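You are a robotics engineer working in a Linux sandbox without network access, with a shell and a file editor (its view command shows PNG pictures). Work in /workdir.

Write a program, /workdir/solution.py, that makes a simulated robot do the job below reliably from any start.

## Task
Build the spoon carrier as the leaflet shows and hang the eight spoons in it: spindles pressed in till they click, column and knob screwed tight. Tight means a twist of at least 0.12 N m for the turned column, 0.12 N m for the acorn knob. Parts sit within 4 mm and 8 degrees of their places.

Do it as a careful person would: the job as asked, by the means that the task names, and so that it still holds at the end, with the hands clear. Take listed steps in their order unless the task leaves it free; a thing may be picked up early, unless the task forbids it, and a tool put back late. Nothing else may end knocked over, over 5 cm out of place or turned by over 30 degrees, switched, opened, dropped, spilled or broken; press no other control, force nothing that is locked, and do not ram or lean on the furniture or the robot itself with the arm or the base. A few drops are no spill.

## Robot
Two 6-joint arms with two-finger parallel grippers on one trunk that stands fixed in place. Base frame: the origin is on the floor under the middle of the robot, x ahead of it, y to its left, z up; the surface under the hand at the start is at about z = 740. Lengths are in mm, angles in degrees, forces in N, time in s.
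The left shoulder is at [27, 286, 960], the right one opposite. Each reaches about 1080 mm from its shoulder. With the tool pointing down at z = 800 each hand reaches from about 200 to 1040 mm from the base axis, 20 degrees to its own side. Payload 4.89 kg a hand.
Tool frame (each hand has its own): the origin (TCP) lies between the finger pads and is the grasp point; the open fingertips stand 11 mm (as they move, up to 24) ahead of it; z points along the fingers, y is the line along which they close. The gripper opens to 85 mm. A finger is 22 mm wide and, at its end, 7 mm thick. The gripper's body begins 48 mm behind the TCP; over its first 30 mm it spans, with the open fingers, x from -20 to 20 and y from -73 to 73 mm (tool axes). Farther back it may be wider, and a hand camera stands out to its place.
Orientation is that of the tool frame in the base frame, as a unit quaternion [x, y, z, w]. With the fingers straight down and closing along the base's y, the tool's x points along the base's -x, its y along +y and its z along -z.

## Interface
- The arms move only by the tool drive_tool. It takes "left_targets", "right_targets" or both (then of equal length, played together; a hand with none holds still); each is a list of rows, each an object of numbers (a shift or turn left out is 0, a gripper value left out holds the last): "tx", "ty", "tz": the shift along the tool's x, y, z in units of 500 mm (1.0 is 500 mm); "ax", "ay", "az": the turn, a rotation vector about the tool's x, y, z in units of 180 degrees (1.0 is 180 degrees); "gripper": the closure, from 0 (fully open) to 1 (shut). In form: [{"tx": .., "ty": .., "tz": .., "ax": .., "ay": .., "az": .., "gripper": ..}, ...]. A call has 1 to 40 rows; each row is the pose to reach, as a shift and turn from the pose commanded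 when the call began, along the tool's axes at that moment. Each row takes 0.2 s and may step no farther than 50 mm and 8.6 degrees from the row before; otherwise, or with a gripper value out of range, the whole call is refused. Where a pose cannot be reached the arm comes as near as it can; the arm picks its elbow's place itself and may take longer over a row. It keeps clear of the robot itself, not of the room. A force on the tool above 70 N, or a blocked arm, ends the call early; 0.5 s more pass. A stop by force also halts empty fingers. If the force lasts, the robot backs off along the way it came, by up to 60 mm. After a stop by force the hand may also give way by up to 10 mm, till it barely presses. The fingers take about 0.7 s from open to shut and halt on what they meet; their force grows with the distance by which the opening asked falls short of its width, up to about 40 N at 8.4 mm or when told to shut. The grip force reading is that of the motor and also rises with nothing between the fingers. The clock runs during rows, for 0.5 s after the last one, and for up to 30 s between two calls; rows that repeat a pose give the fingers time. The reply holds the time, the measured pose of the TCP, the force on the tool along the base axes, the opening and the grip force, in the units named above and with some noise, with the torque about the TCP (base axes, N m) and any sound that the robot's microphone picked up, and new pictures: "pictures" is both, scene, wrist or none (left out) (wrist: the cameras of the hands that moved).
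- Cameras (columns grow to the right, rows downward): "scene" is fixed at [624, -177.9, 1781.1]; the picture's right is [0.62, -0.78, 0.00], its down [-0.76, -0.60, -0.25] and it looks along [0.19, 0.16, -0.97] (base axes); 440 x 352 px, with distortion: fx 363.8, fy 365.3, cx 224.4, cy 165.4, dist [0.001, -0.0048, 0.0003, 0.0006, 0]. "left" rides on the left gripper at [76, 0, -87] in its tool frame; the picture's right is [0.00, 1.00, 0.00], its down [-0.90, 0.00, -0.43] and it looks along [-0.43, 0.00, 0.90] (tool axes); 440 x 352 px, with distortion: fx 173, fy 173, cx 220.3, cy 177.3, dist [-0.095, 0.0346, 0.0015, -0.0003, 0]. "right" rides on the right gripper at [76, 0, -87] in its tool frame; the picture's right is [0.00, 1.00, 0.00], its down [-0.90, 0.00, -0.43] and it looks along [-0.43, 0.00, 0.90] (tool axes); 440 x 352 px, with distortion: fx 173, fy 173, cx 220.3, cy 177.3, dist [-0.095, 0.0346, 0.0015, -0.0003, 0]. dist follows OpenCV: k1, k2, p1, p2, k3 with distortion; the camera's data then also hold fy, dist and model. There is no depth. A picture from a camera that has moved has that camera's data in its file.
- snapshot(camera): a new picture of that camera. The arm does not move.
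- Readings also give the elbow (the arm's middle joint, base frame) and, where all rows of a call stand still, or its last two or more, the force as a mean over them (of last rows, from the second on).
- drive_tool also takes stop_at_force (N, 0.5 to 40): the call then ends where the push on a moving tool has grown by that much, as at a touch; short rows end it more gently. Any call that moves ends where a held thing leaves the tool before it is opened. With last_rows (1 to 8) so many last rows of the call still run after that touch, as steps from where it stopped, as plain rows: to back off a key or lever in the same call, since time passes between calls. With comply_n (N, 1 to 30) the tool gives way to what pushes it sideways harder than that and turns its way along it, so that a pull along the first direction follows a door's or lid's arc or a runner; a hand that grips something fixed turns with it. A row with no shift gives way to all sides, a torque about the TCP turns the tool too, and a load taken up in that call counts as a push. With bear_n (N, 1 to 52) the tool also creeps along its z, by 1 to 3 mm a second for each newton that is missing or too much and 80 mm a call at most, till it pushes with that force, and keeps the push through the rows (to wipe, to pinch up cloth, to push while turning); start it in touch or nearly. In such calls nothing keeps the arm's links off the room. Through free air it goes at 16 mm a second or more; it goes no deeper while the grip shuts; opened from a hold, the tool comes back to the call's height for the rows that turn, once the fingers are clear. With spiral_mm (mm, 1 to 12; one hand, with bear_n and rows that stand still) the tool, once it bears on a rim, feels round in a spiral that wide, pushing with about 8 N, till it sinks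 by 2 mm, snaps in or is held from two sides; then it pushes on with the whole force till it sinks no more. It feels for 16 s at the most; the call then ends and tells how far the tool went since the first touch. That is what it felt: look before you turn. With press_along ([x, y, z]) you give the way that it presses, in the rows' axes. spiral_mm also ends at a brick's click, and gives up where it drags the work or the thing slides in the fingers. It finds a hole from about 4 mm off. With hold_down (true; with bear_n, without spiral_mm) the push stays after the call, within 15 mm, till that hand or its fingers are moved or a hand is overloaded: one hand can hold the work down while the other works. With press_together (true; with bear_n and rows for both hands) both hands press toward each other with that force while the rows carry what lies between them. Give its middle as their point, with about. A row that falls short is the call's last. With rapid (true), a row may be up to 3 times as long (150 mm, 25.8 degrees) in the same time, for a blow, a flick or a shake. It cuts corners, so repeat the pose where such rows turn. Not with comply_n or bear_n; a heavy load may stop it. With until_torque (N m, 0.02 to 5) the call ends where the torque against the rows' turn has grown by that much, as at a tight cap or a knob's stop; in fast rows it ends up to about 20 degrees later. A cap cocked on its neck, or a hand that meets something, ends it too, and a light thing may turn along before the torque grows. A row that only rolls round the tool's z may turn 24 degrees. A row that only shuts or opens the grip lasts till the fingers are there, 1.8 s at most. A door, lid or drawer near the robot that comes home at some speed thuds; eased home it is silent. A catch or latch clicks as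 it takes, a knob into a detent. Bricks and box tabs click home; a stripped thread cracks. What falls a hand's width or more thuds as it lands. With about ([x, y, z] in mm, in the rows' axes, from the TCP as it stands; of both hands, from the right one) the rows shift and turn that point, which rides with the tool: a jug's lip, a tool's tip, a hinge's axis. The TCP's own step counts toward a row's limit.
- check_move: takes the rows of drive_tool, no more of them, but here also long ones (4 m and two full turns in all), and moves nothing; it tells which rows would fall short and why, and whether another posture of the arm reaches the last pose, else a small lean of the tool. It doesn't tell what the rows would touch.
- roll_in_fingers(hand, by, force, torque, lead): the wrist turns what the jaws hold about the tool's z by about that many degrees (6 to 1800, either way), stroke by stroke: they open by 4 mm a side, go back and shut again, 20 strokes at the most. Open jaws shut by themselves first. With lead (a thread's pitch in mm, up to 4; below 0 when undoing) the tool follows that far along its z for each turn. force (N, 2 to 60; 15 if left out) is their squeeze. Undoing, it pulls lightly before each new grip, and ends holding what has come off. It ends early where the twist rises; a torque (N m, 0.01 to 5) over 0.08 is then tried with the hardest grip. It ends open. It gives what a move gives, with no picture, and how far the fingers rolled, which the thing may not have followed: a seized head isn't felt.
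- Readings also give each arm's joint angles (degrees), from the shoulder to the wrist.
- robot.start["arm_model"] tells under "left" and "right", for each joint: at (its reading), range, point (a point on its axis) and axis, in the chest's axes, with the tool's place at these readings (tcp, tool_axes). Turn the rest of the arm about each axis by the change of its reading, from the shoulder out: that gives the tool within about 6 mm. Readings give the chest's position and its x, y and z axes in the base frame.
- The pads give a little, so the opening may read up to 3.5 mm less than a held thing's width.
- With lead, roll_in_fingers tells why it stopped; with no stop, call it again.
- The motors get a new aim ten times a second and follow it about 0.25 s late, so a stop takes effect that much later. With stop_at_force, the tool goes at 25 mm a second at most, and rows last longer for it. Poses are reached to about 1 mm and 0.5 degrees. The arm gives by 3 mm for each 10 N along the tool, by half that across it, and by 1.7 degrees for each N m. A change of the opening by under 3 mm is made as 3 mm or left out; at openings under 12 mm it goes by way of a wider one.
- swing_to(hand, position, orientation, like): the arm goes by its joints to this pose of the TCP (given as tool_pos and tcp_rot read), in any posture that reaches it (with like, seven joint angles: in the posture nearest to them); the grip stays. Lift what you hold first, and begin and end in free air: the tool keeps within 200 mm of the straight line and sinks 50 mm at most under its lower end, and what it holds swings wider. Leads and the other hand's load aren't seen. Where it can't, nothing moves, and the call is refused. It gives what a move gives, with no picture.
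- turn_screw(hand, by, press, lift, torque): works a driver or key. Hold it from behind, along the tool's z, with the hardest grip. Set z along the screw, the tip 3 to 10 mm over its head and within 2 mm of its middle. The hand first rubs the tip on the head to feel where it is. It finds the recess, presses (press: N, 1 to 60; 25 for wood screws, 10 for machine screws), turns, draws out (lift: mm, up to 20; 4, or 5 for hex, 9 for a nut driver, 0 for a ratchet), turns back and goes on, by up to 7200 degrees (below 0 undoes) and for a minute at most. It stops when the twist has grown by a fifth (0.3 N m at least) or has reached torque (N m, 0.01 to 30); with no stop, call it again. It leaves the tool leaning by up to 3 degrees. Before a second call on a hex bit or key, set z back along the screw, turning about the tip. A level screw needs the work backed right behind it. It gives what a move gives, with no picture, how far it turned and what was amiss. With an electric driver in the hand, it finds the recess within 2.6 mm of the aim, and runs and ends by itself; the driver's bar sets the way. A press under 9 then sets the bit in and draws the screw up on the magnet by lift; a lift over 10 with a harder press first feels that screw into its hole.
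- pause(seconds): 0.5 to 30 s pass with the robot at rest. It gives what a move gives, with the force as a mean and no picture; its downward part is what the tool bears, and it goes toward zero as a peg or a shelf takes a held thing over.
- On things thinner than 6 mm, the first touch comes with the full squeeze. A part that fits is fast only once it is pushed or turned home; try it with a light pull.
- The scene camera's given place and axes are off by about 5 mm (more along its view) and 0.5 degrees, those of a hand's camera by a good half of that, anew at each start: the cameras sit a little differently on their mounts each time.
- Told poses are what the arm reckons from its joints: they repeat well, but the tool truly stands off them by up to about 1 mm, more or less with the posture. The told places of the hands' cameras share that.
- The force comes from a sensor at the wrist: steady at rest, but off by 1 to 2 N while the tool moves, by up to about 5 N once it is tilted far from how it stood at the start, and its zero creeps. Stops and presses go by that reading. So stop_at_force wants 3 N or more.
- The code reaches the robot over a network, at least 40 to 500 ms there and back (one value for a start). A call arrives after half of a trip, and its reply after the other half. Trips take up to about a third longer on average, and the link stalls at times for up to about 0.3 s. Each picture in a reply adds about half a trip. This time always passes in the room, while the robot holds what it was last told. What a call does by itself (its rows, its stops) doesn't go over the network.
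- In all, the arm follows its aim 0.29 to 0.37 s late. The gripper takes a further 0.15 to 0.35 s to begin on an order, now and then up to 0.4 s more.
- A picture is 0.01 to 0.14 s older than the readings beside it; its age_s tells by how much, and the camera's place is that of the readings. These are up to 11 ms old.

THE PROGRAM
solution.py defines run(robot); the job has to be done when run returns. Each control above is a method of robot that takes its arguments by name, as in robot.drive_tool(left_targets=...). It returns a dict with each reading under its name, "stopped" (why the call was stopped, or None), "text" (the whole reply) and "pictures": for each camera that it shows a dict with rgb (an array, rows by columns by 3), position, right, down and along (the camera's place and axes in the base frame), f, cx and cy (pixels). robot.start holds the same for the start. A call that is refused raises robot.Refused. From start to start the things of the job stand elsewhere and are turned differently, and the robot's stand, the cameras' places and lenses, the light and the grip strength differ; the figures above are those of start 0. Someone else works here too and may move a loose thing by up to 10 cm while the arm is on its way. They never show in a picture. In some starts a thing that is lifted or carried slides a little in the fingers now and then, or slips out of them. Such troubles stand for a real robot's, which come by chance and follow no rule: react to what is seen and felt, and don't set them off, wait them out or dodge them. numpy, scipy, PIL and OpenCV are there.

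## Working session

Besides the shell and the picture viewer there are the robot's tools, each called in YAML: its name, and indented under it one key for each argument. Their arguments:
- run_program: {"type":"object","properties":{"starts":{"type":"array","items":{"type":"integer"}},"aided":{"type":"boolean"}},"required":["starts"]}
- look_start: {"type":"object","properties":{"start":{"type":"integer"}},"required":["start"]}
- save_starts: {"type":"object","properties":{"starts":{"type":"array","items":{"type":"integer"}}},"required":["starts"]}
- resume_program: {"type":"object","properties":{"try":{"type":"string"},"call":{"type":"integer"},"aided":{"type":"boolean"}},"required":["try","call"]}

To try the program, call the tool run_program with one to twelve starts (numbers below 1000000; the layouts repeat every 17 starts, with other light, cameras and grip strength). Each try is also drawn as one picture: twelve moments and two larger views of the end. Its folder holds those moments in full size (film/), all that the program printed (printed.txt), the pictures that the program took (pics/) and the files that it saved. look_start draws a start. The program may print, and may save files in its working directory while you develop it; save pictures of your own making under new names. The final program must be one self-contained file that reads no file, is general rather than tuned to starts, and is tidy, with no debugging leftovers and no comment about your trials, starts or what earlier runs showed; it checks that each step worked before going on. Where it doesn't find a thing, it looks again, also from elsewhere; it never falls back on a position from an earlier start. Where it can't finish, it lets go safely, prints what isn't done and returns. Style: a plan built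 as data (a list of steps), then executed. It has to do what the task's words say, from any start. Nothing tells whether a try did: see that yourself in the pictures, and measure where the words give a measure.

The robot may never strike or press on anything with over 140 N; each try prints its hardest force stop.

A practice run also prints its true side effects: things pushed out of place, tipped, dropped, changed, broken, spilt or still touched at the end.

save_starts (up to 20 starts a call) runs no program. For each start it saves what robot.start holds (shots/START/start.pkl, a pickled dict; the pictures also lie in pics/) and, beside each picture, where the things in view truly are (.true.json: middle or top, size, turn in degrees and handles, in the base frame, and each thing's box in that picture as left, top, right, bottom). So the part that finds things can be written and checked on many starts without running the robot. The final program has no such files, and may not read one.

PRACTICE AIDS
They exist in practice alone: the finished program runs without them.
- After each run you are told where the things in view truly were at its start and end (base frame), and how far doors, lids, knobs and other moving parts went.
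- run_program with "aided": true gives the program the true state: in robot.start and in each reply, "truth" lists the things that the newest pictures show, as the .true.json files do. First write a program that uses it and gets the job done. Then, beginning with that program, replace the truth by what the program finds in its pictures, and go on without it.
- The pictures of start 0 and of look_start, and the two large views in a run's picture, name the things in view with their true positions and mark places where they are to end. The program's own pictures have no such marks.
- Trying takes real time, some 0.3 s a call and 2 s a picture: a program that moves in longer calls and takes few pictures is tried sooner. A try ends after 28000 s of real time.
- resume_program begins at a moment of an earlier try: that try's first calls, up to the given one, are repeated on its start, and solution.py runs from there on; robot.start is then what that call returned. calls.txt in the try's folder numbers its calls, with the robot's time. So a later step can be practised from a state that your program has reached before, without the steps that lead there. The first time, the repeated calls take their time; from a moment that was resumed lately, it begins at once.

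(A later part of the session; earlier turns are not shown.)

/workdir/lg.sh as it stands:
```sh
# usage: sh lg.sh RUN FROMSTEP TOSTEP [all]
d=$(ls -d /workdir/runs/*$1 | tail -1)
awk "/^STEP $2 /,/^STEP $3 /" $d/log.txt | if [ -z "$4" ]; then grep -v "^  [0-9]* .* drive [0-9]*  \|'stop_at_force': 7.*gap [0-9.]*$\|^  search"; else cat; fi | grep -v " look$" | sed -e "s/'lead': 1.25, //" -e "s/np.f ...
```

run_program:
  starts: [68,69,70,71,72,73,74,75,77,78,80,82]
  aided: true

```text
start 68: the program ran to its end; ended at 1883 s after 729 calls; force stops 0; side effects: sc spoon1 on the floor; picture: runs/029_start68/film.png
truly, at the start (base frame, mm): round foot middle [889.0, -42.0, 766.0], turned -79.0 degrees; slotted wheel middle [749.0, 339.0, 751.0], turned -71.0 degrees; small wheel middle [715.0, 21.0, 751.0], turned -55.0 degrees; boxwood spoon middle [831.0, -181.0, 829.0], turned -101.0 degrees; boxwood spoon middle [820.0, -236.0, 829.0], turned -101.0 degrees; boxwood spoon middle [809.0, -291.0, 829.0], turned -101.0 degrees; boxwood spoon middle [798.0, -346.0, 829.0], turned -101.0 degrees; boxwood spoon middle [885.0, -192.0, 829.0], turned -101.0 degrees; boxwood spoon middle [875.0, -247.0, 829.0], turned -101.0 degrees; boxwood spoon middle [864.0, -302.0, 829.0], turned -101.0 degrees; boxwood spoon middle [853.0, -357.0, 829.0], turned -101.0 degrees; turned column middle [987.0, 207.0, 755.0], turned 155.0 degrees; acorn knob middle [976.0, -257.0, 753.0], turned -86.0 degrees; turned spindle middle [913.0, 300.0, 781.0], turned -98.0 degrees; turned spindle middle [907.0, 262.0, 781.0], turned -98.0 degrees; turned spindle middle [902.0, 224.0, 781.0], turned -98.0 degrees
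truly, at the end (base frame, mm): round foot middle [687.0, -15.0, 766.0], turned -89.0 degrees; slotted wheel middle [686.0, -15.0, 865.0], turned -51.0 degrees; small wheel middle [687.0, -14.0, 927.0], turned -52.0 degrees; boxwood spoon middle [642.0, 40.0, 843.0], turned -141.0 degrees; boxwood spoon middle [400.0, 71.0, 4.0], turned 18.0 degrees; boxwood spoon middle [729.0, -69.0, 843.0], turned 39.0 degrees; boxwood spoon middle [756.0, -24.0, 843.0], turned 84.0 degrees; boxwood spoon middle [631.0, -60.0, 843.0], turned -51.0 degrees; boxwood spoon middle [616.0, -7.0, 843.0], turned -96.0 degrees; boxwood spoon middle [767.0, -112.0, 744.0], turned -179.0 degrees; boxwood spoon middle [742.0, 28.0, 843.0], turned 129.0 degrees; turned column middle [687.0, -15.0, 865.0], turned -144.0 degrees; acorn knob middle [687.0, -15.0, 958.0], turned 152.0 degrees; turned spindle middle [726.0, -3.0, 890.0], turned -53.0 degrees; turned spindle middle [698.0, -54.0, 890.0], turned 114.0 degrees; turned spindle middle [666.0, -51.0, 890.0], turned -107.0 degrees
gave up a spindle
gave up a spoon
gave up a spoon
DONE 1882.9

start 69: the program ran to its end; ended at 1436 s after 537 calls; force stops 0; side effects: none; picture: runs/029_start69/film.png
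truly, at the start (base frame, mm): round foot middle [844.0, -57.0, 766.0], turned 92.0 degrees; slotted wheel middle [726.0, 386.0, 751.0], turned 88.0 degrees; small wheel middle [694.0, 228.0, 751.0], turned -87.0 degrees; boxwood spoon middle [771.0, -227.0, 829.0], turned -89.0 degrees; boxwood spoon middle [773.0, -283.0, 829.0], turned -89.0 degrees; boxwood spoon middle [774.0, -339.0, 829.0], turned -89.0 degrees; boxwood spoon middle [776.0, -395.0, 829.0], turned -89.0 degrees; boxwood spoon middle [827.0, -226.0, 829.0], turned -89.0 degrees; boxwood spoon middle [829.0, -282.0, 829.0], turned -89.0 degrees; boxwood spoon middle [830.0, -338.0, 829.0], turned -89.0 degrees; boxwood spoon middle [832.0, -394.0, 829.0], turned -89.0 degrees; turned column middle [925.0, 119.0, 755.0], turned -171.0 degrees; acorn knob middle [976.0, -137.0, 753.0], turned 142.0 degrees; turned spindle middle [914.0, 298.0, 781.0], turned -117.0 degrees; turned spindle middle [897.0, 264.0, 781.0], turned -117.0 degrees; turned spindle middle [879.0, 230.0, 781.0], turned -117.0 degrees
truly, at the end (base frame, mm): round foot middle [689.0, -16.0, 766.0], turned 85.0 degrees; slotted wheel middle [688.0, -16.0, 865.0], turned 132.0 degrees; small wheel middle [689.0, -16.0, 927.0], turned -138.0 degrees; boxwood spoon middle [737.0, -69.0, 844.0], turned 43.0 degrees; boxwood spoon middle [692.0, 54.0, 843.0], turned 178.0 degrees; boxwood spoon middle [641.0, 37.0, 843.0], turned -137.0 degrees; boxwood spoon middle [679.0, -195.0, 744.0], turned 99.0 degrees; boxwood spoon middle [759.0, -20.0, 844.0], turned 85.0 degrees; boxwood spoon middle [741.0, 31.0, 843.0], turned 132.0 degrees; boxwood spoon middle [618.0, -12.0, 843.0], turned -92.0 degrees; boxwood spoon middle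 [636.0, -64.0, 844.0], turned -47.0 degrees; turned column middle [689.0, -16.0, 865.0], turned 44.0 degrees; acorn knob middle [689.0, -16.0, 958.0], turned -84.0 degrees; turned spindle middle [727.0, -2.0, 890.0], turned -62.0 degrees; turned spindle middle [702.0, -55.0, 890.0], turned 118.0 degrees; turned spindle middle [671.0, -53.0, 890.0], turned -94.0 degrees
gave up a spoon
DONE 1435.9

start 70: the program ran to its end; ended at 1600 s after 579 calls; force stops 0; side effects: none; picture: runs/029_start70/film.png
truly, at the start (base frame, mm): round foot middle [712.0, -194.0, 766.0], turned -174.0 degrees; slotted wheel middle [718.0, 458.0, 751.0], turned -168.0 degrees; small wheel middle [860.0, 64.0, 751.0], turned -31.0 degrees; boxwood spoon middle [843.0, -113.0, 829.0], turned -71.0 degrees; boxwood spoon middle [861.0, -166.0, 829.0], turned -71.0 degrees; boxwood spoon middle [879.0, -219.0, 829.0], turned -71.0 degrees; boxwood spoon middle [897.0, -272.0, 829.0], turned -71.0 degrees; boxwood spoon middle [896.0, -95.0, 829.0], turned -71.0 degrees; boxwood spoon middle [914.0, -148.0, 829.0], turned -71.0 degrees; boxwood spoon middle [932.0, -201.0, 829.0], turned -71.0 degrees; boxwood spoon middle [950.0, -254.0, 829.0], turned -71.0 degrees; turned column middle [643.0, 275.0, 755.0], turned 71.0 degrees; acorn knob middle [737.0, 163.0, 753.0], turned 75.0 degrees; turned spindle middle [862.0, 377.0, 781.0], turned -93.0 degrees; turned spindle middle [860.0, 339.0, 781.0], turned -93.0 degrees; turned spindle middle [858.0, 301.0, 781.0], turned -93.0 degrees
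truly, at the end (base frame, mm): round foot middle [690.0, 24.0, 766.0], turned -160.0 degrees; slotted wheel middle [690.0, 24.0, 865.0], turned 111.0 degrees; small wheel middle [690.0, 24.0, 927.0], turned -24.0 degrees; boxwood spoon middle [720.0, 88.0, 844.0], turned 156.0 degrees; boxwood spoon middle [627.0, 52.0, 843.0], turned -115.0 degrees; boxwood spoon middle [662.0, -41.0, 843.0], turned -24.0 degrees; boxwood spoon middle [624.0, -2.0, 843.0], turned -69.0 degrees; boxwood spoon middle [813.0, 14.0, 744.0], turned 44.0 degrees; boxwood spoon middle [754.0, -6.0, 844.0], turned 66.0 degrees; boxwood spoon middle [666.0, 90.0, 843.0], turned -160.0 degrees; boxwood spoon middle [714.0, -43.0, 844.0], turned 21.0 degrees; turned column middle [690.0, 24.0, 865.0], turned 157.0 degrees; acorn knob middle [690.0, 24.0, 958.0], turned 161.0 degrees; turned spindle middle [718.0, -6.0, 890.0], turned 142.0 degrees; turned spindle middle [691.0, 65.0, 890.0], turned -142.0 degrees; turned spindle middle [689.0, -17.0, 890.0], turned -85.0 degrees
gave up a spoon
DONE 1599.8

start 71: the program ran to its end; ended at 1443 s after 552 calls; force stops 1, the hardest at 90 N; side effects: sc wheel on the floor; sc spindle0 on the floor; sc spindle1 on the floor; sc spindle2 on the floor; sc spindle3 on the floor; picture: runs/029_start71/film.png
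truly, at the start (base frame, mm): round foot middle [899.0, -79.0, 766.0], turned -172.0 degrees; slotted wheel middle [720.0, 287.0, 751.0], turned 171.0 degrees; small wheel middle [704.0, 13.0, 751.0], turned -11.0 degrees; boxwood spoon middle [907.0, -222.0, 829.0], turned -101.0 degrees; boxwood spoon middle [896.0, -277.0, 829.0], turned -101.0 degrees; boxwood spoon middle [885.0, -332.0, 829.0], turned -101.0 degrees; boxwood spoon middle [874.0, -387.0, 829.0], turned -101.0 degrees; boxwood spoon middle [962.0, -233.0, 829.0], turned -101.0 degrees; boxwood spoon middle [951.0, -288.0, 829.0], turned -101.0 degrees; boxwood spoon middle [940.0, -343.0, 829.0], turned -101.0 degrees; boxwood spoon middle [928.0, -398.0, 829.0], turned -101.0 degrees; turned column middle [1019.0, 22.0, 755.0], turned -76.0 degrees; acorn knob middle [706.0, -172.0, 753.0], turned -148.0 degrees; turned spindle middle [859.0, 233.0, 781.0], turned -92.0 degrees; turned spindle middle [858.0, 195.0, 781.0], turned -92.0 degrees; turned spindle middle [856.0, 157.0, 781.0], turned -92.0 degrees
truly, at the end (base frame, mm): round foot middle [671.0, 18.0, 766.0], turned -109.0 degrees; slotted wheel middle [330.0, -80.0, 43.0], turned -13.0 degrees; small wheel middle [769.0, -275.0, 751.0], turned -45.0 degrees; boxwood spoon middle [907.0, -222.0, 829.0], turned -101.0 degrees; boxwood spoon middle [896.0, -277.0, 829.0], turned -101.0 degrees; boxwood spoon middle [885.0, -332.0, 829.0], turned -101.0 degrees; boxwood spoon middle [874.0, -387.0, 829.0], turned -101.0 degrees; boxwood spoon middle [962.0, -233.0, 829.0], turned -101.0 degrees; boxwood spoon middle [951.0, -288.0, 829.0], turned -101.0 degrees; boxwood spoon middle [940.0, -343.0, 829.0], turned -101.0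 degrees; boxwood spoon middle [928.0, -398.0, 829.0], turned -101.0 degrees; turned column middle [671.0, 18.0, 865.0], turned -80.0 degrees; acorn knob middle [670.0, -200.0, 759.0], turned 68.0 degrees; turned spindle middle [902.0, 232.0, 781.0], turned -93.0 degrees; turned spindle middle [899.0, 194.0, 781.0], turned -93.0 degrees; turned spindle middle [860.0, 235.0, 781.0], turned 104.0 degrees
NOT DONE press in spindle 5

start 72: the program ran to its end; ended at 1195 s after 421 calls; force stops 0; side effects: none; picture: runs/029_start72/film.png
truly, at the start (base frame, mm): round foot middle [697.0, -8.0, 766.0], turned -163.0 degrees; slotted wheel middle [724.0, 386.0, 751.0], turned -108.0 degrees; small wheel middle [674.0, 215.0, 751.0], turned -1.0 degrees; boxwood spoon middle [881.0, 4.0, 829.0], turned -102.0 degrees; boxwood spoon middle [869.0, -51.0, 829.0], turned -102.0 degrees; boxwood spoon middle [857.0, -106.0, 829.0], turned -102.0 degrees; boxwood spoon middle [845.0, -160.0, 829.0], turned -102.0 degrees; boxwood spoon middle [936.0, -8.0, 829.0], turned -102.0 degrees; boxwood spoon middle [924.0, -63.0, 829.0], turned -102.0 degrees; boxwood spoon middle [912.0, -118.0, 829.0], turned -102.0 degrees; boxwood spoon middle [899.0, -172.0, 829.0], turned -102.0 degrees; turned column middle [775.0, 176.0, 755.0], turned 37.0 degrees; acorn knob middle [748.0, -257.0, 753.0], turned 16.0 degrees; turned spindle middle [919.0, 351.0, 781.0], turned -97.0 degrees; turned spindle middle [914.0, 313.0, 781.0], turned -97.0 degrees; turned spindle middle [909.0, 276.0, 781.0], turned -97.0 degrees
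truly, at the end (base frame, mm): round foot middle [697.0, -6.0, 766.0], turned -163.0 degrees; slotted wheel middle [697.0, -6.0, 865.0], turned -87.0 degrees; small wheel middle [697.0, -6.0, 927.0], turned -42.0 degrees; boxwood spoon middle [649.0, -58.0, 844.0], turned -43.0 degrees; boxwood spoon middle [628.0, -8.0, 844.0], turned -88.0 degrees; boxwood spoon middle [699.0, -75.0, 843.0], turned 3.0 degrees; boxwood spoon middle [766.0, -4.0, 844.0], turned 92.0 degrees; boxwood spoon middle [645.0, 40.0, 844.0], turned -132.0 degrees; boxwood spoon middle [748.0, -53.0, 844.0], turned 46.0 degrees; boxwood spoon middle [695.0, 63.0, 844.0], turned -178.0 degrees; boxwood spoon middle [744.0, 45.0, 844.0], turned 136.0 degrees; turned column middle [697.0, -6.0, 865.0], turned 158.0 degrees; acorn knob middle [697.0, -6.0, 958.0], turned -37.0 degrees; turned spindle middle [734.0, 11.0, 890.0], turned -42.0 degrees; turned spindle middle [714.0, -43.0, 890.0], turned 125.0 degrees; turned spindle middle [711.0, 32.0, 890.0], turned -163.0 degrees
DONE 1195.5

start 73: the program ran to its end; ended at 1281 s after 476 calls; force stops 0; side effects: none; picture: runs/029_start73/film.png
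truly, at the start (base frame, mm): round foot middle [927.0, -17.0, 766.0], turned -26.0 degrees; slotted wheel middle [745.0, 382.0, 751.0], turned -99.0 degrees; small wheel middle [763.0, 3.0, 751.0], turned -169.0 degrees; boxwood spoon middle [742.0, -187.0, 829.0], turned -63.0 degrees; boxwood spoon middle [767.0, -237.0, 829.0], turned -63.0 degrees; boxwood spoon middle [792.0, -287.0, 829.0], turned -63.0 degrees; boxwood spoon middle [817.0, -337.0, 829.0], turned -63.0 degrees; boxwood spoon middle [792.0, -162.0, 829.0], turned -63.0 degrees; boxwood spoon middle [817.0, -212.0, 829.0], turned -63.0 degrees; boxwood spoon middle [842.0, -262.0, 829.0], turned -63.0 degrees; boxwood spoon middle [867.0, -312.0, 829.0], turned -63.0 degrees; turned column middle [912.0, 408.0, 755.0], turned 81.0 degrees; acorn knob middle [724.0, 228.0, 753.0], turned 84.0 degrees; turned spindle middle [873.0, 275.0, 781.0], turned -99.0 degrees; turned spindle middle [867.0, 238.0, 781.0], turned -99.0 degrees; turned spindle middle [861.0, 200.0, 781.0], turned -99.0 degrees
truly, at the end (base frame, mm): round foot middle [690.0, 19.0, 766.0], turned -13.0 degrees; slotted wheel middle [690.0, 18.0, 865.0], turned 180.0 degrees; small wheel middle [690.0, 19.0, 927.0], turned 180.0 degrees; boxwood spoon middle [761.0, 17.0, 844.0], turned 90.0 degrees; boxwood spoon middle [739.0, -33.0, 844.0], turned 44.0 degrees; boxwood spoon middle [619.0, 18.0, 844.0], turned -90.0 degrees; boxwood spoon middle [640.0, -32.0, 844.0], turned -45.0 degrees; boxwood spoon middle [741.0, 67.0, 844.0], turned 135.0 degrees; boxwood spoon middle [691.0, 88.0, 844.0], turned -179.0 degrees; boxwood spoon middle [640.0, 69.0, 844.0], turned -135.0 degrees; boxwood spoon middle [690.0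, -53.0, 844.0], turned -1.0 degrees; turned column middle [690.0, 18.0, 865.0], turned 128.0 degrees; acorn knob middle [690.0, 18.0, 958.0], turned -31.0 degrees; turned spindle middle [705.0, -20.0, 890.0], turned 117.0 degrees; turned spindle middle [652.0, 3.0, 890.0], turned -149.0 degrees; turned spindle middle [728.0, 34.0, 890.0], turned -166.0 degrees
gave up a spindle
DONE 1280.7

start 74: the program ran to its end; ended at 1230 s after 466 calls; force stops 0; side effects: none; picture: runs/029_start74/film.png
truly, at the start (base frame, mm): round foot middle [910.0, -124.0, 766.0], turned 107.0 degrees; slotted wheel middle [734.0, 329.0, 751.0], turned 16.0 degrees; small wheel middle [734.0, -14.0, 751.0], turned -142.0 degrees; boxwood spoon middle [895.0, -269.0, 829.0], turned -104.0 degrees; boxwood spoon middle [882.0, -323.0, 829.0], turned -104.0 degrees; boxwood spoon middle [869.0, -378.0, 829.0], turned -104.0 degrees; boxwood spoon middle [856.0, -432.0, 829.0], turned -104.0 degrees; boxwood spoon middle [950.0, -282.0, 829.0], turned -104.0 degrees; boxwood spoon middle [936.0, -336.0, 829.0], turned -104.0 degrees; boxwood spoon middle [923.0, -391.0, 829.0], turned -104.0 degrees; boxwood spoon middle [910.0, -445.0, 829.0], turned -104.0 degrees; turned column middle [1006.0, 6.0, 755.0], turned 50.0 degrees; acorn knob middle [678.0, -404.0, 753.0], turned 133.0 degrees; turned spindle middle [877.0, 190.0, 781.0], turned -89.0 degrees; turned spindle middle [877.0, 152.0, 781.0], turned -89.0 degrees; turned spindle middle [878.0, 114.0, 781.0], turned -89.0 degrees
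truly, at the end (base frame, mm): round foot middle [692.0, -15.0, 766.0], turned 105.0 degrees; slotted wheel middle [692.0, -15.0, 865.0], turned 136.0 degrees; small wheel middle [692.0, -16.0, 927.0], turned -179.0 degrees; boxwood spoon middle [895.0, -269.0, 829.0], turned -104.0 degrees; boxwood spoon middle [882.0, -323.0, 829.0], turned -104.0 degrees; boxwood spoon middle [869.0, -378.0, 829.0], turned -104.0 degrees; boxwood spoon middle [742.0, 35.0, 843.0], turned 136.0 degrees; boxwood spoon middle [950.0, -282.0, 829.0], turned -104.0 degrees; boxwood spoon middle [936.0, -336.0, 829.0], turned -104.0 degrees; boxwood spoon middle [691.0, 56.0, 843.0], turned -179.0 degrees; boxwood spoon middle [763.0, -15.0, 843.0], turned 90.0 degrees; turned column middle [692.0, -15.0, 865.0], turned 150.0 degrees; acorn knob middle [692.0, -15.0, 958.0], turned -63.0 degrees; turned spindle middle [729.0, 1.0, 890.0], turned -28.0 degrees; turned spindle middle [708.0, -53.0, 890.0], turned -150.0 degrees; turned spindle middle [676.0, -53.0, 890.0], turned -16.0 degrees
NOT DONE hang spoon 4

start 75: the program ran to its end; ended at 1278 s after 459 calls; force stops 0; side effects: none; picture: runs/029_start75/film.png
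truly, at the start (base frame, mm): round foot middle [848.0, 12.0, 766.0], turned -79.0 degrees; slotted wheel middle [722.0, 309.0, 751.0], turned 178.0 degrees; small wheel middle [698.0, -31.0, 751.0], turned -89.0 degrees; boxwood spoon middle [777.0, -203.0, 829.0], turned -75.0 degrees; boxwood spoon middle [791.0, -258.0, 829.0], turned -75.0 degrees; boxwood spoon middle [806.0, -312.0, 829.0], turned -75.0 degrees; boxwood spoon middle [820.0, -366.0, 829.0], turned -75.0 degrees; boxwood spoon middle [831.0, -189.0, 829.0], turned -75.0 degrees; boxwood spoon middle [846.0, -243.0, 829.0], turned -75.0 degrees; boxwood spoon middle [860.0, -297.0, 829.0], turned -75.0 degrees; boxwood spoon middle [874.0, -352.0, 829.0], turned -75.0 degrees; turned column middle [756.0, 137.0, 755.0], turned -3.0 degrees; acorn knob middle [884.0, -95.0, 753.0], turned 161.0 degrees; turned spindle middle [907.0, 296.0, 781.0], turned -97.0 degrees; turned spindle middle [902.0, 259.0, 781.0], turned -97.0 degrees; turned spindle middle [897.0, 221.0, 781.0], turned -97.0 degrees
truly, at the end (base frame, mm): round foot middle [683.0, -20.0, 766.0], turned -116.0 degrees; slotted wheel middle [683.0, -20.0, 865.0], turned -141.0 degrees; small wheel middle [684.0, -20.0, 927.0], turned -51.0 degrees; boxwood spoon middle [752.0, -28.0, 843.0], turned 86.0 degrees; boxwood spoon middle [690.0, 48.0, 843.0], turned 174.0 degrees; boxwood spoon middle [613.0, -14.0, 843.0], turned -97.0 degrees; boxwood spoon middle [628.0, -65.0, 843.0], turned -51.0 degrees; boxwood spoon middle [737.0, 23.0, 843.0], turned 130.0 degrees; boxwood spoon middle [727.0, -75.0, 843.0], turned 40.0 degrees; boxwood spoon middle [639.0, 33.0, 843.0], turned -141.0 degrees; boxwood spoon middle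 [676.0, -90.0, 843.0], turned -8.0 degrees; turned column middle [683.0, -20.0, 865.0], turned 114.0 degrees; acorn knob middle [683.0, -20.0, 958.0], turned -175.0 degrees; turned spindle middle [723.0, -9.0, 890.0], turned -52.0 degrees; turned spindle middle [695.0, -60.0, 890.0], turned 114.0 degrees; turned spindle middle [664.0, -56.0, 890.0], turned -111.0 degrees
DONE 1277.9

start 77: the program ran to its end; ended at 1401 s after 498 calls; force stops 0; side effects: none; picture: runs/029_start77/film.png
truly, at the start (base frame, mm): round foot middle [965.0, 71.0, 766.0], turned 75.0 degrees; slotted wheel middle [744.0, 456.0, 751.0], turned 20.0 degrees; small wheel middle [715.0, 216.0, 751.0], turned -52.0 degrees; boxwood spoon middle [777.0, -81.0, 829.0], turned -93.0 degrees; boxwood spoon middle [774.0, -137.0, 829.0], turned -93.0 degrees; boxwood spoon middle [771.0, -193.0, 829.0], turned -93.0 degrees; boxwood spoon middle [768.0, -248.0, 829.0], turned -93.0 degrees; boxwood spoon middle [833.0, -84.0, 829.0], turned -93.0 degrees; boxwood spoon middle [830.0, -140.0, 829.0], turned -93.0 degrees; boxwood spoon middle [827.0, -196.0, 829.0], turned -93.0 degrees; boxwood spoon middle [824.0, -252.0, 829.0], turned -93.0 degrees; turned column middle [769.0, 145.0, 755.0], turned 67.0 degrees; acorn knob middle [922.0, -169.0, 753.0], turned 87.0 degrees; turned spindle middle [898.0, 319.0, 781.0], turned -84.0 degrees; turned spindle middle [902.0, 281.0, 781.0], turned -84.0 degrees; turned spindle middle [906.0, 243.0, 781.0], turned -84.0 degrees
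truly, at the end (base frame, mm): round foot middle [684.0, 91.0, 766.0], turned 80.0 degrees; slotted wheel middle [684.0, 91.0, 865.0], turned 1.0 degrees; small wheel middle [684.0, 90.0, 927.0], turned 46.0 degrees; boxwood spoon middle [733.0, 142.0, 843.0], turned 137.0 degrees; boxwood spoon middle [754.0, 91.0, 843.0], turned 91.0 degrees; boxwood spoon middle [635.0, 41.0, 843.0], turned -44.0 degrees; boxwood spoon middle [613.0, 90.0, 843.0], turned -89.0 degrees; boxwood spoon middle [735.0, 42.0, 843.0], turned 46.0 degrees; boxwood spoon middle [633.0, 140.0, 843.0], turned -134.0 degrees; boxwood spoon middle [685.0, 21.0, 843.0], turned 2.0 degrees; boxwood spoon middle [683.0, 162.0, 843.0], turned -179.0 degrees; turned column middle [684.0, 91.0, 865.0], turned -147.0 degrees; acorn knob middle [684.0, 91.0, 958.0], turned 122.0 degrees; turned spindle middle [722.0, 76.0, 890.0], turned -73.0 degrees; turned spindle middle [722.0, 108.0, 890.0], turned -13.0 degrees; turned spindle middle [699.0, 129.0, 890.0], turned -117.0 degrees
DONE 1400.8

start 78: the program ran to its end; ended at 1504 s after 548 calls; force stops 0; side effects: none; picture: runs/029_start78/film.png
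truly, at the start (base frame, mm): round foot middle [984.0, 77.0, 766.0], turned 92.0 degrees; slotted wheel middle [706.0, 317.0, 751.0], turned -34.0 degrees; small wheel middle [772.0, 79.0, 751.0], turned 94.0 degrees; boxwood spoon middle [860.0, -134.0, 829.0], turned -113.0 degrees; boxwood spoon middle [838.0, -186.0, 829.0], turned -113.0 degrees; boxwood spoon middle [816.0, -237.0, 829.0], turned -113.0 degrees; boxwood spoon middle [794.0, -289.0, 829.0], turned -113.0 degrees; boxwood spoon middle [912.0, -156.0, 829.0], turned -113.0 degrees; boxwood spoon middle [890.0, -208.0, 829.0], turned -113.0 degrees; boxwood spoon middle [868.0, -259.0, 829.0], turned -113.0 degrees; boxwood spoon middle [846.0, -311.0, 829.0], turned -113.0 degrees; turned column middle [1016.0, 288.0, 770.0], turned -70.0 degrees; acorn knob middle [709.0, -126.0, 753.0], turned -157.0 degrees; turned spindle middle [878.0, 334.0, 781.0], turned -91.0 degrees; turned spindle middle [878.0, 296.0, 781.0], turned -91.0 degrees; turned spindle middle [877.0, 258.0, 781.0], turned -91.0 degrees
truly, at the end (base frame, mm): round foot middle [698.0, 8.0, 766.0], turned 80.0 degrees; slotted wheel middle [698.0, 7.0, 865.0], turned 91.0 degrees; small wheel middle [698.0, 7.0, 927.0], turned 46.0 degrees; boxwood spoon middle [627.0, 6.0, 844.0], turned -89.0 degrees; boxwood spoon middle [649.0, -45.0, 844.0], turned -44.0 degrees; boxwood spoon middle [647.0, 57.0, 844.0], turned -134.0 degrees; boxwood spoon middle [747.0, 57.0, 844.0], turned 137.0 degrees; boxwood spoon middle [700.0, -64.0, 844.0], turned 1.0 degrees; boxwood spoon middle [748.0, -42.0, 844.0], turned 46.0 degrees; boxwood spoon middle [697.0, 77.0, 844.0], turned -179.0 degrees; boxwood spoon middle [768.0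, 8.0, 844.0], turned 91.0 degrees; turned column middle [698.0, 8.0, 865.0], turned -154.0 degrees; acorn knob middle [698.0, 8.0, 958.0], turned 49.0 degrees; turned spindle middle [714.0, -31.0, 890.0], turned 122.0 degrees; turned spindle middle [660.0, 22.0, 890.0], turned 179.0 degrees; turned spindle middle [681.0, 45.0, 890.0], turned -72.0 degrees
DONE 1503.8

start 80: the program ran to its end; ended at 1637 s after 579 calls; force stops 0; side effects: sc spindle5 on the floor; picture: runs/029_start80/film.png
truly, at the start (base frame, mm): round foot middle [886.0, 68.0, 766.0], turned -116.0 degrees; slotted wheel middle [701.0, 472.0, 751.0], turned 34.0 degrees; small wheel middle [697.0, 217.0, 751.0], turned 71.0 degrees; boxwood spoon middle [828.0, -126.0, 829.0], turned -107.0 degrees; boxwood spoon middle [812.0, -180.0, 829.0], turned -107.0 degrees; boxwood spoon middle [796.0, -233.0, 829.0], turned -107.0 degrees; boxwood spoon middle [780.0, -287.0, 829.0], turned -107.0 degrees; boxwood spoon middle [882.0, -142.0, 829.0], turned -107.0 degrees; boxwood spoon middle [865.0, -196.0, 829.0], turned -107.0 degrees; boxwood spoon middle [849.0, -249.0, 829.0], turned -107.0 degrees; boxwood spoon middle [833.0, -303.0, 829.0], turned -107.0 degrees; turned column middle [1059.0, 303.0, 755.0], turned 140.0 degrees; acorn knob middle [980.0, -101.0, 753.0], turned -42.0 degrees; turned spindle middle [884.0, 365.0, 781.0], turned -89.0 degrees; turned spindle middle [885.0, 327.0, 781.0], turned -89.0 degrees; turned spindle middle [885.0, 289.0, 781.0], turned -89.0 degrees
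truly, at the end (base frame, mm): round foot middle [694.0, 24.0, 766.0], turned -115.0 degrees; slotted wheel middle [694.0, 25.0, 865.0], turned -85.0 degrees; small wheel middle [694.0, 24.0, 927.0], turned 50.0 degrees; boxwood spoon middle [699.0, -46.0, 843.0], turned 7.0 degrees; boxwood spoon middle [639.0, 69.0, 844.0], turned -130.0 degrees; boxwood spoon middle [746.0, -20.0, 843.0], turned 50.0 degrees; boxwood spoon middle [763.0, 31.0, 843.0], turned 95.0 degrees; boxwood spoon middle [623.0, 18.0, 843.0], turned -85.0 degrees; boxwood spoon middle [648.0, -29.0, 843.0], turned -40.0 degrees; boxwood spoon middle [688.0, -83.0, 744.0], turned -94.0 degrees; boxwood spoon middle [737.0, 78.0, 844.0], turned 140.0 degrees; turned column middle [694.0, 24.0, 865.0], turned 85.0 degrees; acorn knob middle [694.0, 24.0, 958.0], turned 75.0 degrees; turned spindle middle [713.0, -12.0, 890.0], turned 124.0 degrees; turned spindle middle [730.0, 44.0, 890.0], turned -19.0 degrees; turned spindle middle [733.0, 12.0, 890.0], turned -71.0 degrees
gave up a spindle
gave up a spoon
DONE 1636.8

start 82: the program ran to its end; ended at 1410 s after 510 calls; force stops 0; side effects: sc spoon6 on the floor; picture: runs/029_start82/film.png
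truly, at the start (base frame, mm): round foot middle [998.0, -7.0, 766.0], turned -94.0 degrees; slotted wheel middle [721.0, 444.0, 751.0], turned -132.0 degrees; small wheel middle [737.0, 215.0, 751.0], turned -1.0 degrees; boxwood spoon middle [687.0, -101.0, 829.0], turned -57.0 degrees; boxwood spoon middle [717.0, -149.0, 829.0], turned -57.0 degrees; boxwood spoon middle [747.0, -196.0, 829.0], turned -57.0 degrees; boxwood spoon middle [777.0, -243.0, 829.0], turned -57.0 degrees; boxwood spoon middle [734.0, -71.0, 829.0], turned -57.0 degrees; boxwood spoon middle [764.0, -118.0, 829.0], turned -57.0 degrees; boxwood spoon middle [794.0, -166.0, 829.0], turned -57.0 degrees; boxwood spoon middle [824.0, -213.0, 829.0], turned -57.0 degrees; turned column middle [859.0, 143.0, 755.0], turned -155.0 degrees; acorn knob middle [730.0, 101.0, 753.0], turned -153.0 degrees; turned spindle middle [879.0, 341.0, 781.0], turned -89.0 degrees; turned spindle middle [879.0, 303.0, 781.0], turned -89.0 degrees; turned spindle middle [880.0, 265.0, 781.0], turned -89.0 degrees
truly, at the end (base frame, mm): round foot middle [681.0, 92.0, 766.0], turned 138.0 degrees; slotted wheel middle [681.0, 92.0, 865.0], turned -129.0 degrees; small wheel middle [681.0, 93.0, 927.0], turned 51.0 degrees; boxwood spoon middle [672.0, 162.0, 844.0], turned -172.0 degrees; boxwood spoon middle [736.0, 48.0, 843.0], turned 52.0 degrees; boxwood spoon middle [611.0, 83.0, 843.0], turned -84.0 degrees; boxwood spoon middle [713.0, 7.0, 744.0], turned -38.0 degrees; boxwood spoon middle [688.0, 22.0, 843.0], turned 6.0 degrees; boxwood spoon middle [638.0, 36.0, 843.0], turned -39.0 degrees; boxwood spoon middle [630.0, -116.0, 4.0], turned 5.0 degrees; boxwood spoon middle [627.0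, 136.0, 844.0], turned -128.0 degrees; turned column middle [681.0, 92.0, 865.0], turned -149.0 degrees; acorn knob middle [681.0, 92.0, 958.0], turned -2.0 degrees; turned spindle middle [645.0, 72.0, 890.0], turned -144.0 degrees; turned spindle middle [661.0, 128.0, 890.0], turned -158.0 degrees; turned spindle middle [692.0, 131.0, 890.0], turned -11.0 degrees
gave up a spindle
gave up a spoon
gave up a spoon
DONE 1409.8
```

View /workdir/runs/029_start72/film.png

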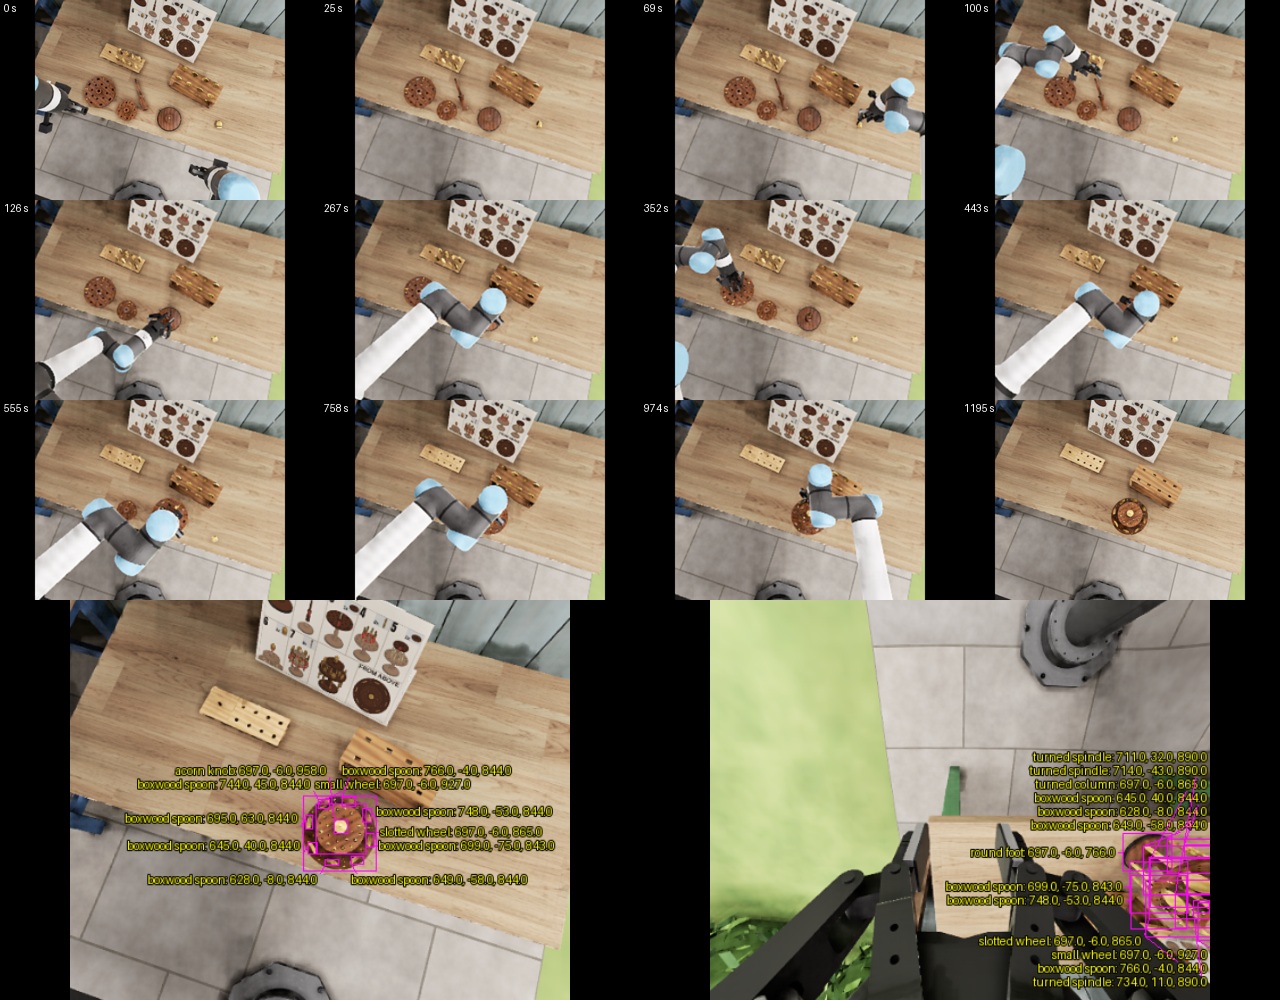

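```bash
cd /workdir; for s in 72 75 77 78 74 71; do echo "== $s"; grep -h "^TROUBLE\|^DEVDROP\|^GIVEN\|^DROPPLAN\|NOT DONE" runs/029_start$s/log.txt | sed -e "s/<.* attempt/</" | cut -c1-150 | uniq -c; done
```

```text
== 72
      1 DROPPLAN {}
== 75
      1 DROPPLAN {}
== 77
      1 DROPPLAN {}
== 78
      1 DROPPLAN {}
      1 TROUBLE the small wheel slipped out of the fingers < pick2 pick line arrive drive3 drive call
      1 TROUBLE the spoon rack isn't where it was < mount3 mount carry pick3 pick2 pick
== 74
      1 DROPPLAN {}
      6 TROUBLE the spoon rack isn't where it was < mount3 mount carry pick3 pick2 pick
      1 NOT DONE
== 71
      1 DROPPLAN {'spindle': {4}, 'spoon': {0, 7}}
      1 DEVDROP spindle [705.7  24.5 975.1]
      1 TROUBLE the spindle slipped out of the fingers < settle2 settle line arrive drive3 drive call
      1 TROUBLE the spindle slipped out of the fingers < find travel arrive drive3 drive call
      1 TROUBLE the right arm didn't arrive: None < recover find travel arrive
      1 TROUBLE the right arm didn't arrive: stopped in row 2 (right hand): the force on the tool passed its limit at 90 N (the readings are from after the st
      1 TROUBLE the slotted wheel wasn't found < mount3 mount carry place find
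      1 TROUBLE the slotted wheel wasn't found < recover find
      1 NOT DONE
```

```bash
cd /workdir && sh lg.sh 029_start74 17 24 | cut -c1-170 | tail -60
```

```text
STEP 17 hang spoon 3 call 406 cpu 59
PICK spoon right grasp 3 [ 925. -390.4 829. ] -> [693. 56. 778.5] slotted wheel
CONFIRM spoon rack [0.29] kid err [1.6 0.9 0. ] tilt 0/0 yaw -14,0/-104.0 xz 0.0
CONFIRM slotted wheel [0.54] moved [-0.6 -0.1 0. ] 0.1deg err [1.2 0.4 0.5] tilt 0/0 dyaw -0.3
 419 1150s r drive 21 {sf4} [692.3 58.1 934.6] lean22 F [-1.3 -2.2 1. ] Tz0.05 gap 30.8
 420 1154s r drive 16 {sf4} [692. 57.5 896.8] lean22 F [-1. -1.5 1.9] Tz0.01 gap 30.8 STOP 16 : force
SETTLE True [-0.2 -0.8 -1.1]
STEP 18 hang spoon 4 call 422 cpu 61
PICK spoon right grasp 4 [ 870.6 -377.1 829. ] -> [743.7 -63.8 778.5] slotted wheel
CONFIRM spoon rack [0.34] kid err [1.6 0.9 0. ] tilt 0/0 yaw -14,0/-104.0 xz 0.0
TROUBLE the spoon rack isn't where it was < mount3 mount carry pick3 pick2 pick
 locate spoon rack [ 904.7 -356.1 794.5] tilt 0 0.39 
FIND spoon rack 0.39 moved [0.2 0.4 0. ] 0.1deg kid err [1.9 1.3 0. ] tilt 0/0 yaw -14,0/-104.0 xz 0.0
PICK spoon right grasp 4 [ 870.9 -376.7 829. ] -> [743.7 -63.8 778.5] slotted wheel
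CONFIRM spoon rack [0.34] kid err [1.9 1.3 0. ] tilt 0/0 yaw -14,0/-104.0 xz 0.0
TROUBLE the spoon rack isn't where it was < mount3 mount carry pick3 pick2 pick
 locate spoon rack [ 904.6 -356.3 794.5] tilt 0 0.38 
FIND spoon rack 0.38 moved [-0.1 -0.2 0. ] 0.0deg kid err [1.8 1.1 0. ] tilt 0/0 yaw -14,0/-104.0 xz 0.0
PICK spoon right grasp 4 [ 870.8 -376.9 829. ] -> [743.7 -63.8 778.5] slotted wheel
CONFIRM spoon rack [0.34] kid err [1.8 1.1 0. ] tilt 0/0 yaw -14,0/-104.0 xz 0.0
TROUBLE the spoon rack isn't where it was < mount3 mount carry pick3 pick2 pick
 locate spoon rack [ 904.5 -356.3 794.5] tilt 0 0.38 
FIND spoon rack 0.38 moved [-0.1 -0. 0. ] 0.1deg kid err [1.6 1.2 0. ] tilt 0/0 yaw -14,0/-104.0 xz 0.0
PICK spoon right grasp 4 [ 870.6 -376.8 829. ] -> [743.7 -63.8 778.5] slotted wheel
CONFIRM spoon rack [0.34] kid err [1.6 1.2 0. ] tilt 0/0 yaw -14,0/-104.0 xz 0.0
TROUBLE the spoon rack isn't where it was < mount3 mount carry pick3 pick2 pick
 locate spoon rack [ 904.7 -356.3 794.5] tilt 0 0.38 
FIND spoon rack 0.38 moved [0.2 0. 0. ] 0.1deg kid err [1.8 1.1 0. ] tilt 0/0 yaw -14,0/-104.0 xz 0.0
PICK spoon right grasp 4 [ 870.8 -376.9 829. ] -> [743.7 -63.8 778.5] slotted wheel
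CONFIRM spoon rack [0.33] kid err [1.8 1.1 0. ] tilt 0/0 yaw -14,0/-104.0 xz 0.0
TROUBLE the spoon rack isn't where it was < mount3 mount carry pick3 pick2 pick
 locate spoon rack [ 904.7 -356.3 794.5] tilt 0 0.38 
FIND spoon rack 0.38 moved [ 0. -0. 0.] 0.0deg kid err [1.8 1.1 0. ] tilt 0/0 yaw -14,0/-104.0 xz 0.0
PICK spoon right grasp 4 [ 870.8 -376.9 829. ] -> [743.7 -63.8 778.5] slotted wheel
CONFIRM spoon rack [0.34] kid err [1.8 1.1 0. ] tilt 0/0 yaw -14,0/-104.0 xz 0.0
TROUBLE the spoon rack isn't where it was < mount3 mount carry pick3 pick2 pick
NOT DONE
```

```bash
cd /workdir && sh lg.sh 029_start71 9 10 all | cut -c1-170 | head -90
```

```text
STEP 9 press in spindle 5 call 245 cpu 54
PICK spindle left grasp 0 [897.8 155.1 781.5] -> [707.3 22.8 854.5] slotted wheel
 246 741s l drive 20 [897.8 154.5 856.7] lean0 F [ 0. -0.4 -0.7] Tz0.01 gap 22.8
CONFIRM spindle block [0.51] kid err [ 173.1 228. -108.5] tilt 0/0
 248 743s l drive 2 [897.7 155.6 850.9] lean0 F [-0.1 -0.4 0.2] Tz0.02 gap 22.8
 249 746s l drive 11 {sf7} [897.6 154.5 811. ] lean0 F [-0.2 0.2 0.1] Tz0.02 gap 22.8
 250 748s l drive 1 [897.6 154.5 811.1] lean0 F [-0.2 0. 0.5] Tz0.02 gap 12.0
 251 750s l drive 7 [897.8 154.6 893.3] lean0 F [-0.2 0.2 0. ] Tz0.01 gap 12.0
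 252 752s l drive 8 [ 706.7 22. 1003.4] lean0 F [ 0.4 0.2 -0.6] Tz0.02 gap 12.0
CONFIRM slotted wheel [0.74] moved [1.3 0.1 0. ] 4.4deg err [0.6 0.1 0.5] tilt 0/0 dyaw 0.8
 254 754s l drive 2 [ 705.7 24. 1004.7] lean0 F [ 0.2 -0.2 -0.3] Tz0.01 gap 12.0
DEVDROP spindle [705.7 24.5 975.1]
 255 756s l drive 5 [706.1 23.8 956.8] lean0 F [ 0.2 -0.3 0.3] Tz0.03 gap 20.7
 256 757s l drive 1 [705.9 23.7 955.9] lean0 F [ 0.3 -0.3 0.1] Tz0.01 gap 0.0
TROUBLE the spindle slipped out of the fingers < settle2 settle line arrive drive3 drive call
 257 760s l drive 9 [749.7 69.6 890.8] lean36 F [-0.2 1.8 -1.2] Tz0.07 gap 85.1 HEARD snap
 259 765s l drive 20 [771.7 90.1 785.8] lean51 F [0.2 1.1 0.3] Tz0.13 gap 85.1
 261 769s l drive 11 [679.9 111.5 799.5] lean49 F [ 0.3 2. -2.8] Tz-0.19 gap 85.1
 locate spindle [ 707.7 -137.9 750.7] tilt 81 0.20 
 263 775s l drive 21 [611.8 -69.1 962.2] lean43 F [ 0.6 2.1 -3.3] Tz-0.24 gap 85.1
 264 780s l drive 18 [ 657.5 -180.8 816.2] lean14 F [ 0.1 0. -0.6] Tz0.02 gap 85.1
 266 783s l drive 10 [ 660.5 -199. 804.2] lean43 F [ 0.2 0.7 -2.5] Tz-0.09 gap 85.1
 268 788s l drive 19 [759.4 302.8 994.9] lean8 F [ 0.6 0.4 -0.3] Tz0.03 gap 85.1
 270 792s l drive 15 [ 794.3 304.7 1024.4] lean22 F [ 0. -0.7 -0.4] Tz0.02 gap 85.1
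 272 795s l drive 9 [ 760.6 91.9 1033.8] lean10 F [ 0.1 0.2 -1.1] Tz0.00 gap 85.1
 274 801s l drive 21 [795.6 148.2 987.8] lean12 F [ 0.2 1.1 -0.7] Tz0.00 gap 85.1
 275 804s l drive 13 [813.8 179.1 961.3] lean22 F [ 0. 1.3 -0.3] Tz0.02 gap 85.1
 277 808s l drive 14 [ 431.1 520.5 1060.4] lean0 F [ 0.5 -0.2 -0.3] Tz0.01 gap 85.1
 278 812s r drive 12 [ 722. -222.4 995.8] lean8 F [-0.3 -0.3 0.9] Tz0.00 gap 85.1
 280 816s r drive 15 [ 780.5 -233.9 1014.1] lean22 F [1.3 0.4 1. ] Tz-0.06 gap 85.1
 282 819s r drive 9 [ 775.6 -123.3 1035.9] lean10 F [0.7 0.4 1. ] Tz-0.02 gap 85.1
 284 824s r drive 21 [ 796.7 -130.4 988.9] lean12 F [0.1 0.3 1.4] Tz0.02 gap 85.1
 285 828s r drive 13 [ 807.6 -134.4 962.6] lean22 F [-0.3 0.5 0.6] Tz0.01 gap 85.1
 locate spindle [701.4 25.5 888. ] tilt 175 0.40 
 287 832s r drive 7 [696.3 -40. 954.5] lean14 F [0.2 0.7 1.3] Tz0.00 gap 85.1
 289 835s r drive 6 [672.4 -6.4 972.3] lean24 F [1.6 0.6 1.5] Tz-0.08 gap 85.1
 291 838s r drive 9 [689.1 12.5 980.6] lean21 F [ 0. -0.5 1.2] Tz-0.03 gap 85.1
 locate spindle [702. 25.5 894. ] tilt 2 0.44 
FIND spindle 0.54 moved [ -3.8 1.6 119.5] 72.2deg err [-24. 18.5 4. ] tilt 2/0
 293 842s r drive 9 [664.3 -23.4 964.5] lean11 F [ 0.5 -0.1 0.8] Tz0.03 gap 85.1
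 295 846s r drive 13 [671.9 -6.6 976.9] lean24 F [2.2 1. 1.1] Tz-0.12 gap 85.1
 297 849s r drive 9 [690.2 13. 986.4] lean21 F [-0.6 -0.5 0.5] Tz0.01 gap 85.1
 locate spindle [701.8 26.3 893.2] tilt 1 0.46 
FIND spindle 0.57 moved [-0.2 0.8 -0.8] 2.5deg err [-24.2 19.3 3.2] tilt 1/0
 299 852s r drive 5 [655.2 -51.4 969.6] lean3 F [0.5 0.5 1. ] Tz0.01 gap 85.1
 301 855s r drive 6 [684.1 -92.2 949.8] lean31 F [-0.8 0.2 0.8] Tz-0.02 gap 85.1
 locate slotted wheel [692.5 -13.7 865.5] tilt 0 0.88 
FIND slotted wheel 0.88 moved [0.8 1.2 0. ] 6.0deg err [1.5 0.3 0.5] tilt 0/0 dyaw -0.3
PICK spindle right grasp 0 [701.8 26.3 893.2] -> [652.2 -3.9 854.5] slotted wheel
 303 860s r drive 18 [701.6 24.6 968.1] lean1 F [ 0. -0.4 1.3] Tz0.03 gap 22.3
CONFIRM spindle [0.52] err [-24.2 19.3 3.2] tilt 1/0
 305 862s r drive 2 [702.3 25.7 962.9] lean1 F [ 0.7 -0.3 1. ] Tz0.02 gap 22.3
 306 865s r drive 11 {sf7} [701.8 24.9 923.2] lean1 F [0. 0.3 1.4] Tz0.01 gap 22.3
 307 866s r drive 1 [701.9 25.1 922.5] lean1 F [0.2 0.4 1.2] Tz0.02 gap 12.4
 308 868s r drive 7 [ 702.2 25.1 1004.5] lean1 F [ 0.3 0.2 -0.5] Tz-0.01 gap 12.4
 309 872s r drive 14 [ 652.6 -3.7 1004.5] lean0 F [-0.4 1.4 0. ] Tz0.04 gap 12.0
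CONFIRM slotted wheel [0.16] err [ 0.5 4.3 -82.5] tilt 0/3 dyaw 9.7
 311 877s r drive 15 [684.6 40.1 971.1] lean7 F [-2.3 -1.7 7.6] Tz-0.13 gap 12.9
 312 878s r drive 1 [685.4 40.1 969.3] lean6 F [-2.5 -1.6 9.8] Tz-0.14 gap 12.4
 314 880s r drive 5 [642.2 49.9 957.9] lean31 F [-2.6 2.2 24. ] Tz-0.24 gap 15.6
 315 881s r drive 1 [642.9 47.7 951.6] lean31 F [-3.5 2.2 26.2] Tz-0.30 gap 16.1
 317 885s r drive 16 [632.2 40.5 954.4] lean29 F [-5.8 7.1 33.2] Tz0.14 gap 13.1
 318 886s r drive 1 [630.4 38. 954.1] lean29 F [-8. 12.3 38.6] Tz0.61 gap 13.1
 locate slotted wheel [698.7 -0.9 865.5] tilt 0 0.12 
 320 891s r drive 11 [629.4 -73.9 943. ] lean25 F [-1.9 -1.4 12.1] Tz-0.11 gap 12.9
 321 892s r drive 2 [631.7 -63.6 945.6] lean31 F [ 0.8 -2. 1.9] Tz-0.12 gap 15.2
 locate slotted wheel [683.9 -14.5 865.5] tilt 0 0.07 
 323 898s r drive 21 [ 645.1 -62.3 1000.2] lean22 F [ 0.2 1.7 -0.7] Tz-0.03 gap 12.4
 324 904s r drive 21 [ 660. -61.8 1058.1] lean23 F [-1.2 -0.6 -1.1] Tz-0.05 gap 12.4
 325 906s r drive 9 [ 726.4 -57.5 1011.6] lean24 F [-1.3 -0.4 -0.8] Tz-0.02 gap 12.4
 locate slotted wheel [681.2 -8.3 865.5] tilt 0 0.10 
 327 909s r drive 7 [ 716.5 -124.7 971.3] lean43 F [-1.6 0.4 -0.4] Tz-0.07 gap 12.4
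 locate slotted wheel [682.4 -15. 865.5] tilt 0 0.07 
 329 916s r drive 21 [ 650.9 -79.3 1003. ] lean33 F [ 0.4 1.1 -0.3] Tz0.04 gap 12.4
 330 920s r drive 21 [604.1 -20.6 942.7] lean43 F [ 0.3 -1. 3.7] Tz-0.18 gap 12.4
 331 922s r drive 3 [603.1 -17. 939. ] lean43 F [-0.5 0. 5.8] Tz-0.16 gap 12.4
 locate slotted wheel [682.8 -9.8 865.5] tilt 0 0.08 
 333 928s r drive 18 [688.5 77.6 936. ] lean44 F [1. 3.4 3.9] Tz-0.36 gap 12.4
 locate slotted wheel [684.8 6.5 865.5] tilt 0 0.08 
 335 933s r drive 14 [693.7 57.1 954.9] lean15 F [0.3 2.1 0.2] Tz-0.03 gap 12.4
 locate slotted wheel [684.1 0.4 865.5] tilt 0 0.08 
 337 938s r drive 11 [626.9 48. 938.5] lean43 F [3. 5.5 2.7] Tz-0.19 gap 12.4
 locate slotted wheel [684.9 0.7 865.5] tilt 0 0.09 
 339 943s r drive 12 [649.4 -46.4 976.3] lean38 F [-2.3 5.1 16.9] Tz0.23 gap 16.8
 340 944s r drive 1 [648.8 -49.7 956. ] lean34 F [ 0.7 -0.5 0.6] Tz0.09 gap 0.0 STOP 1 : the held thing left the tool
TROUBLE the spindle slipped out of the fingers < find travel arrive drive3 drive call
FIND slotted wheel 0.12 err [ 28.5 9.3 -43.5] tilt 0/59 dyaw -19.3
 341 946s r drive 8 [650.1 19.2 984.7] lean9 F [ 0.1 -7.8 30.2] Tz-0.16 gap 86.5
 342 947s r drive 1 [650.4 18.3 984.1] lean9 F [ -1.2 -11.9 59.3] Tz-0.26 gap 87.2
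TROUBLE the right arm didn't arrive: None < recover find travel arrive
```

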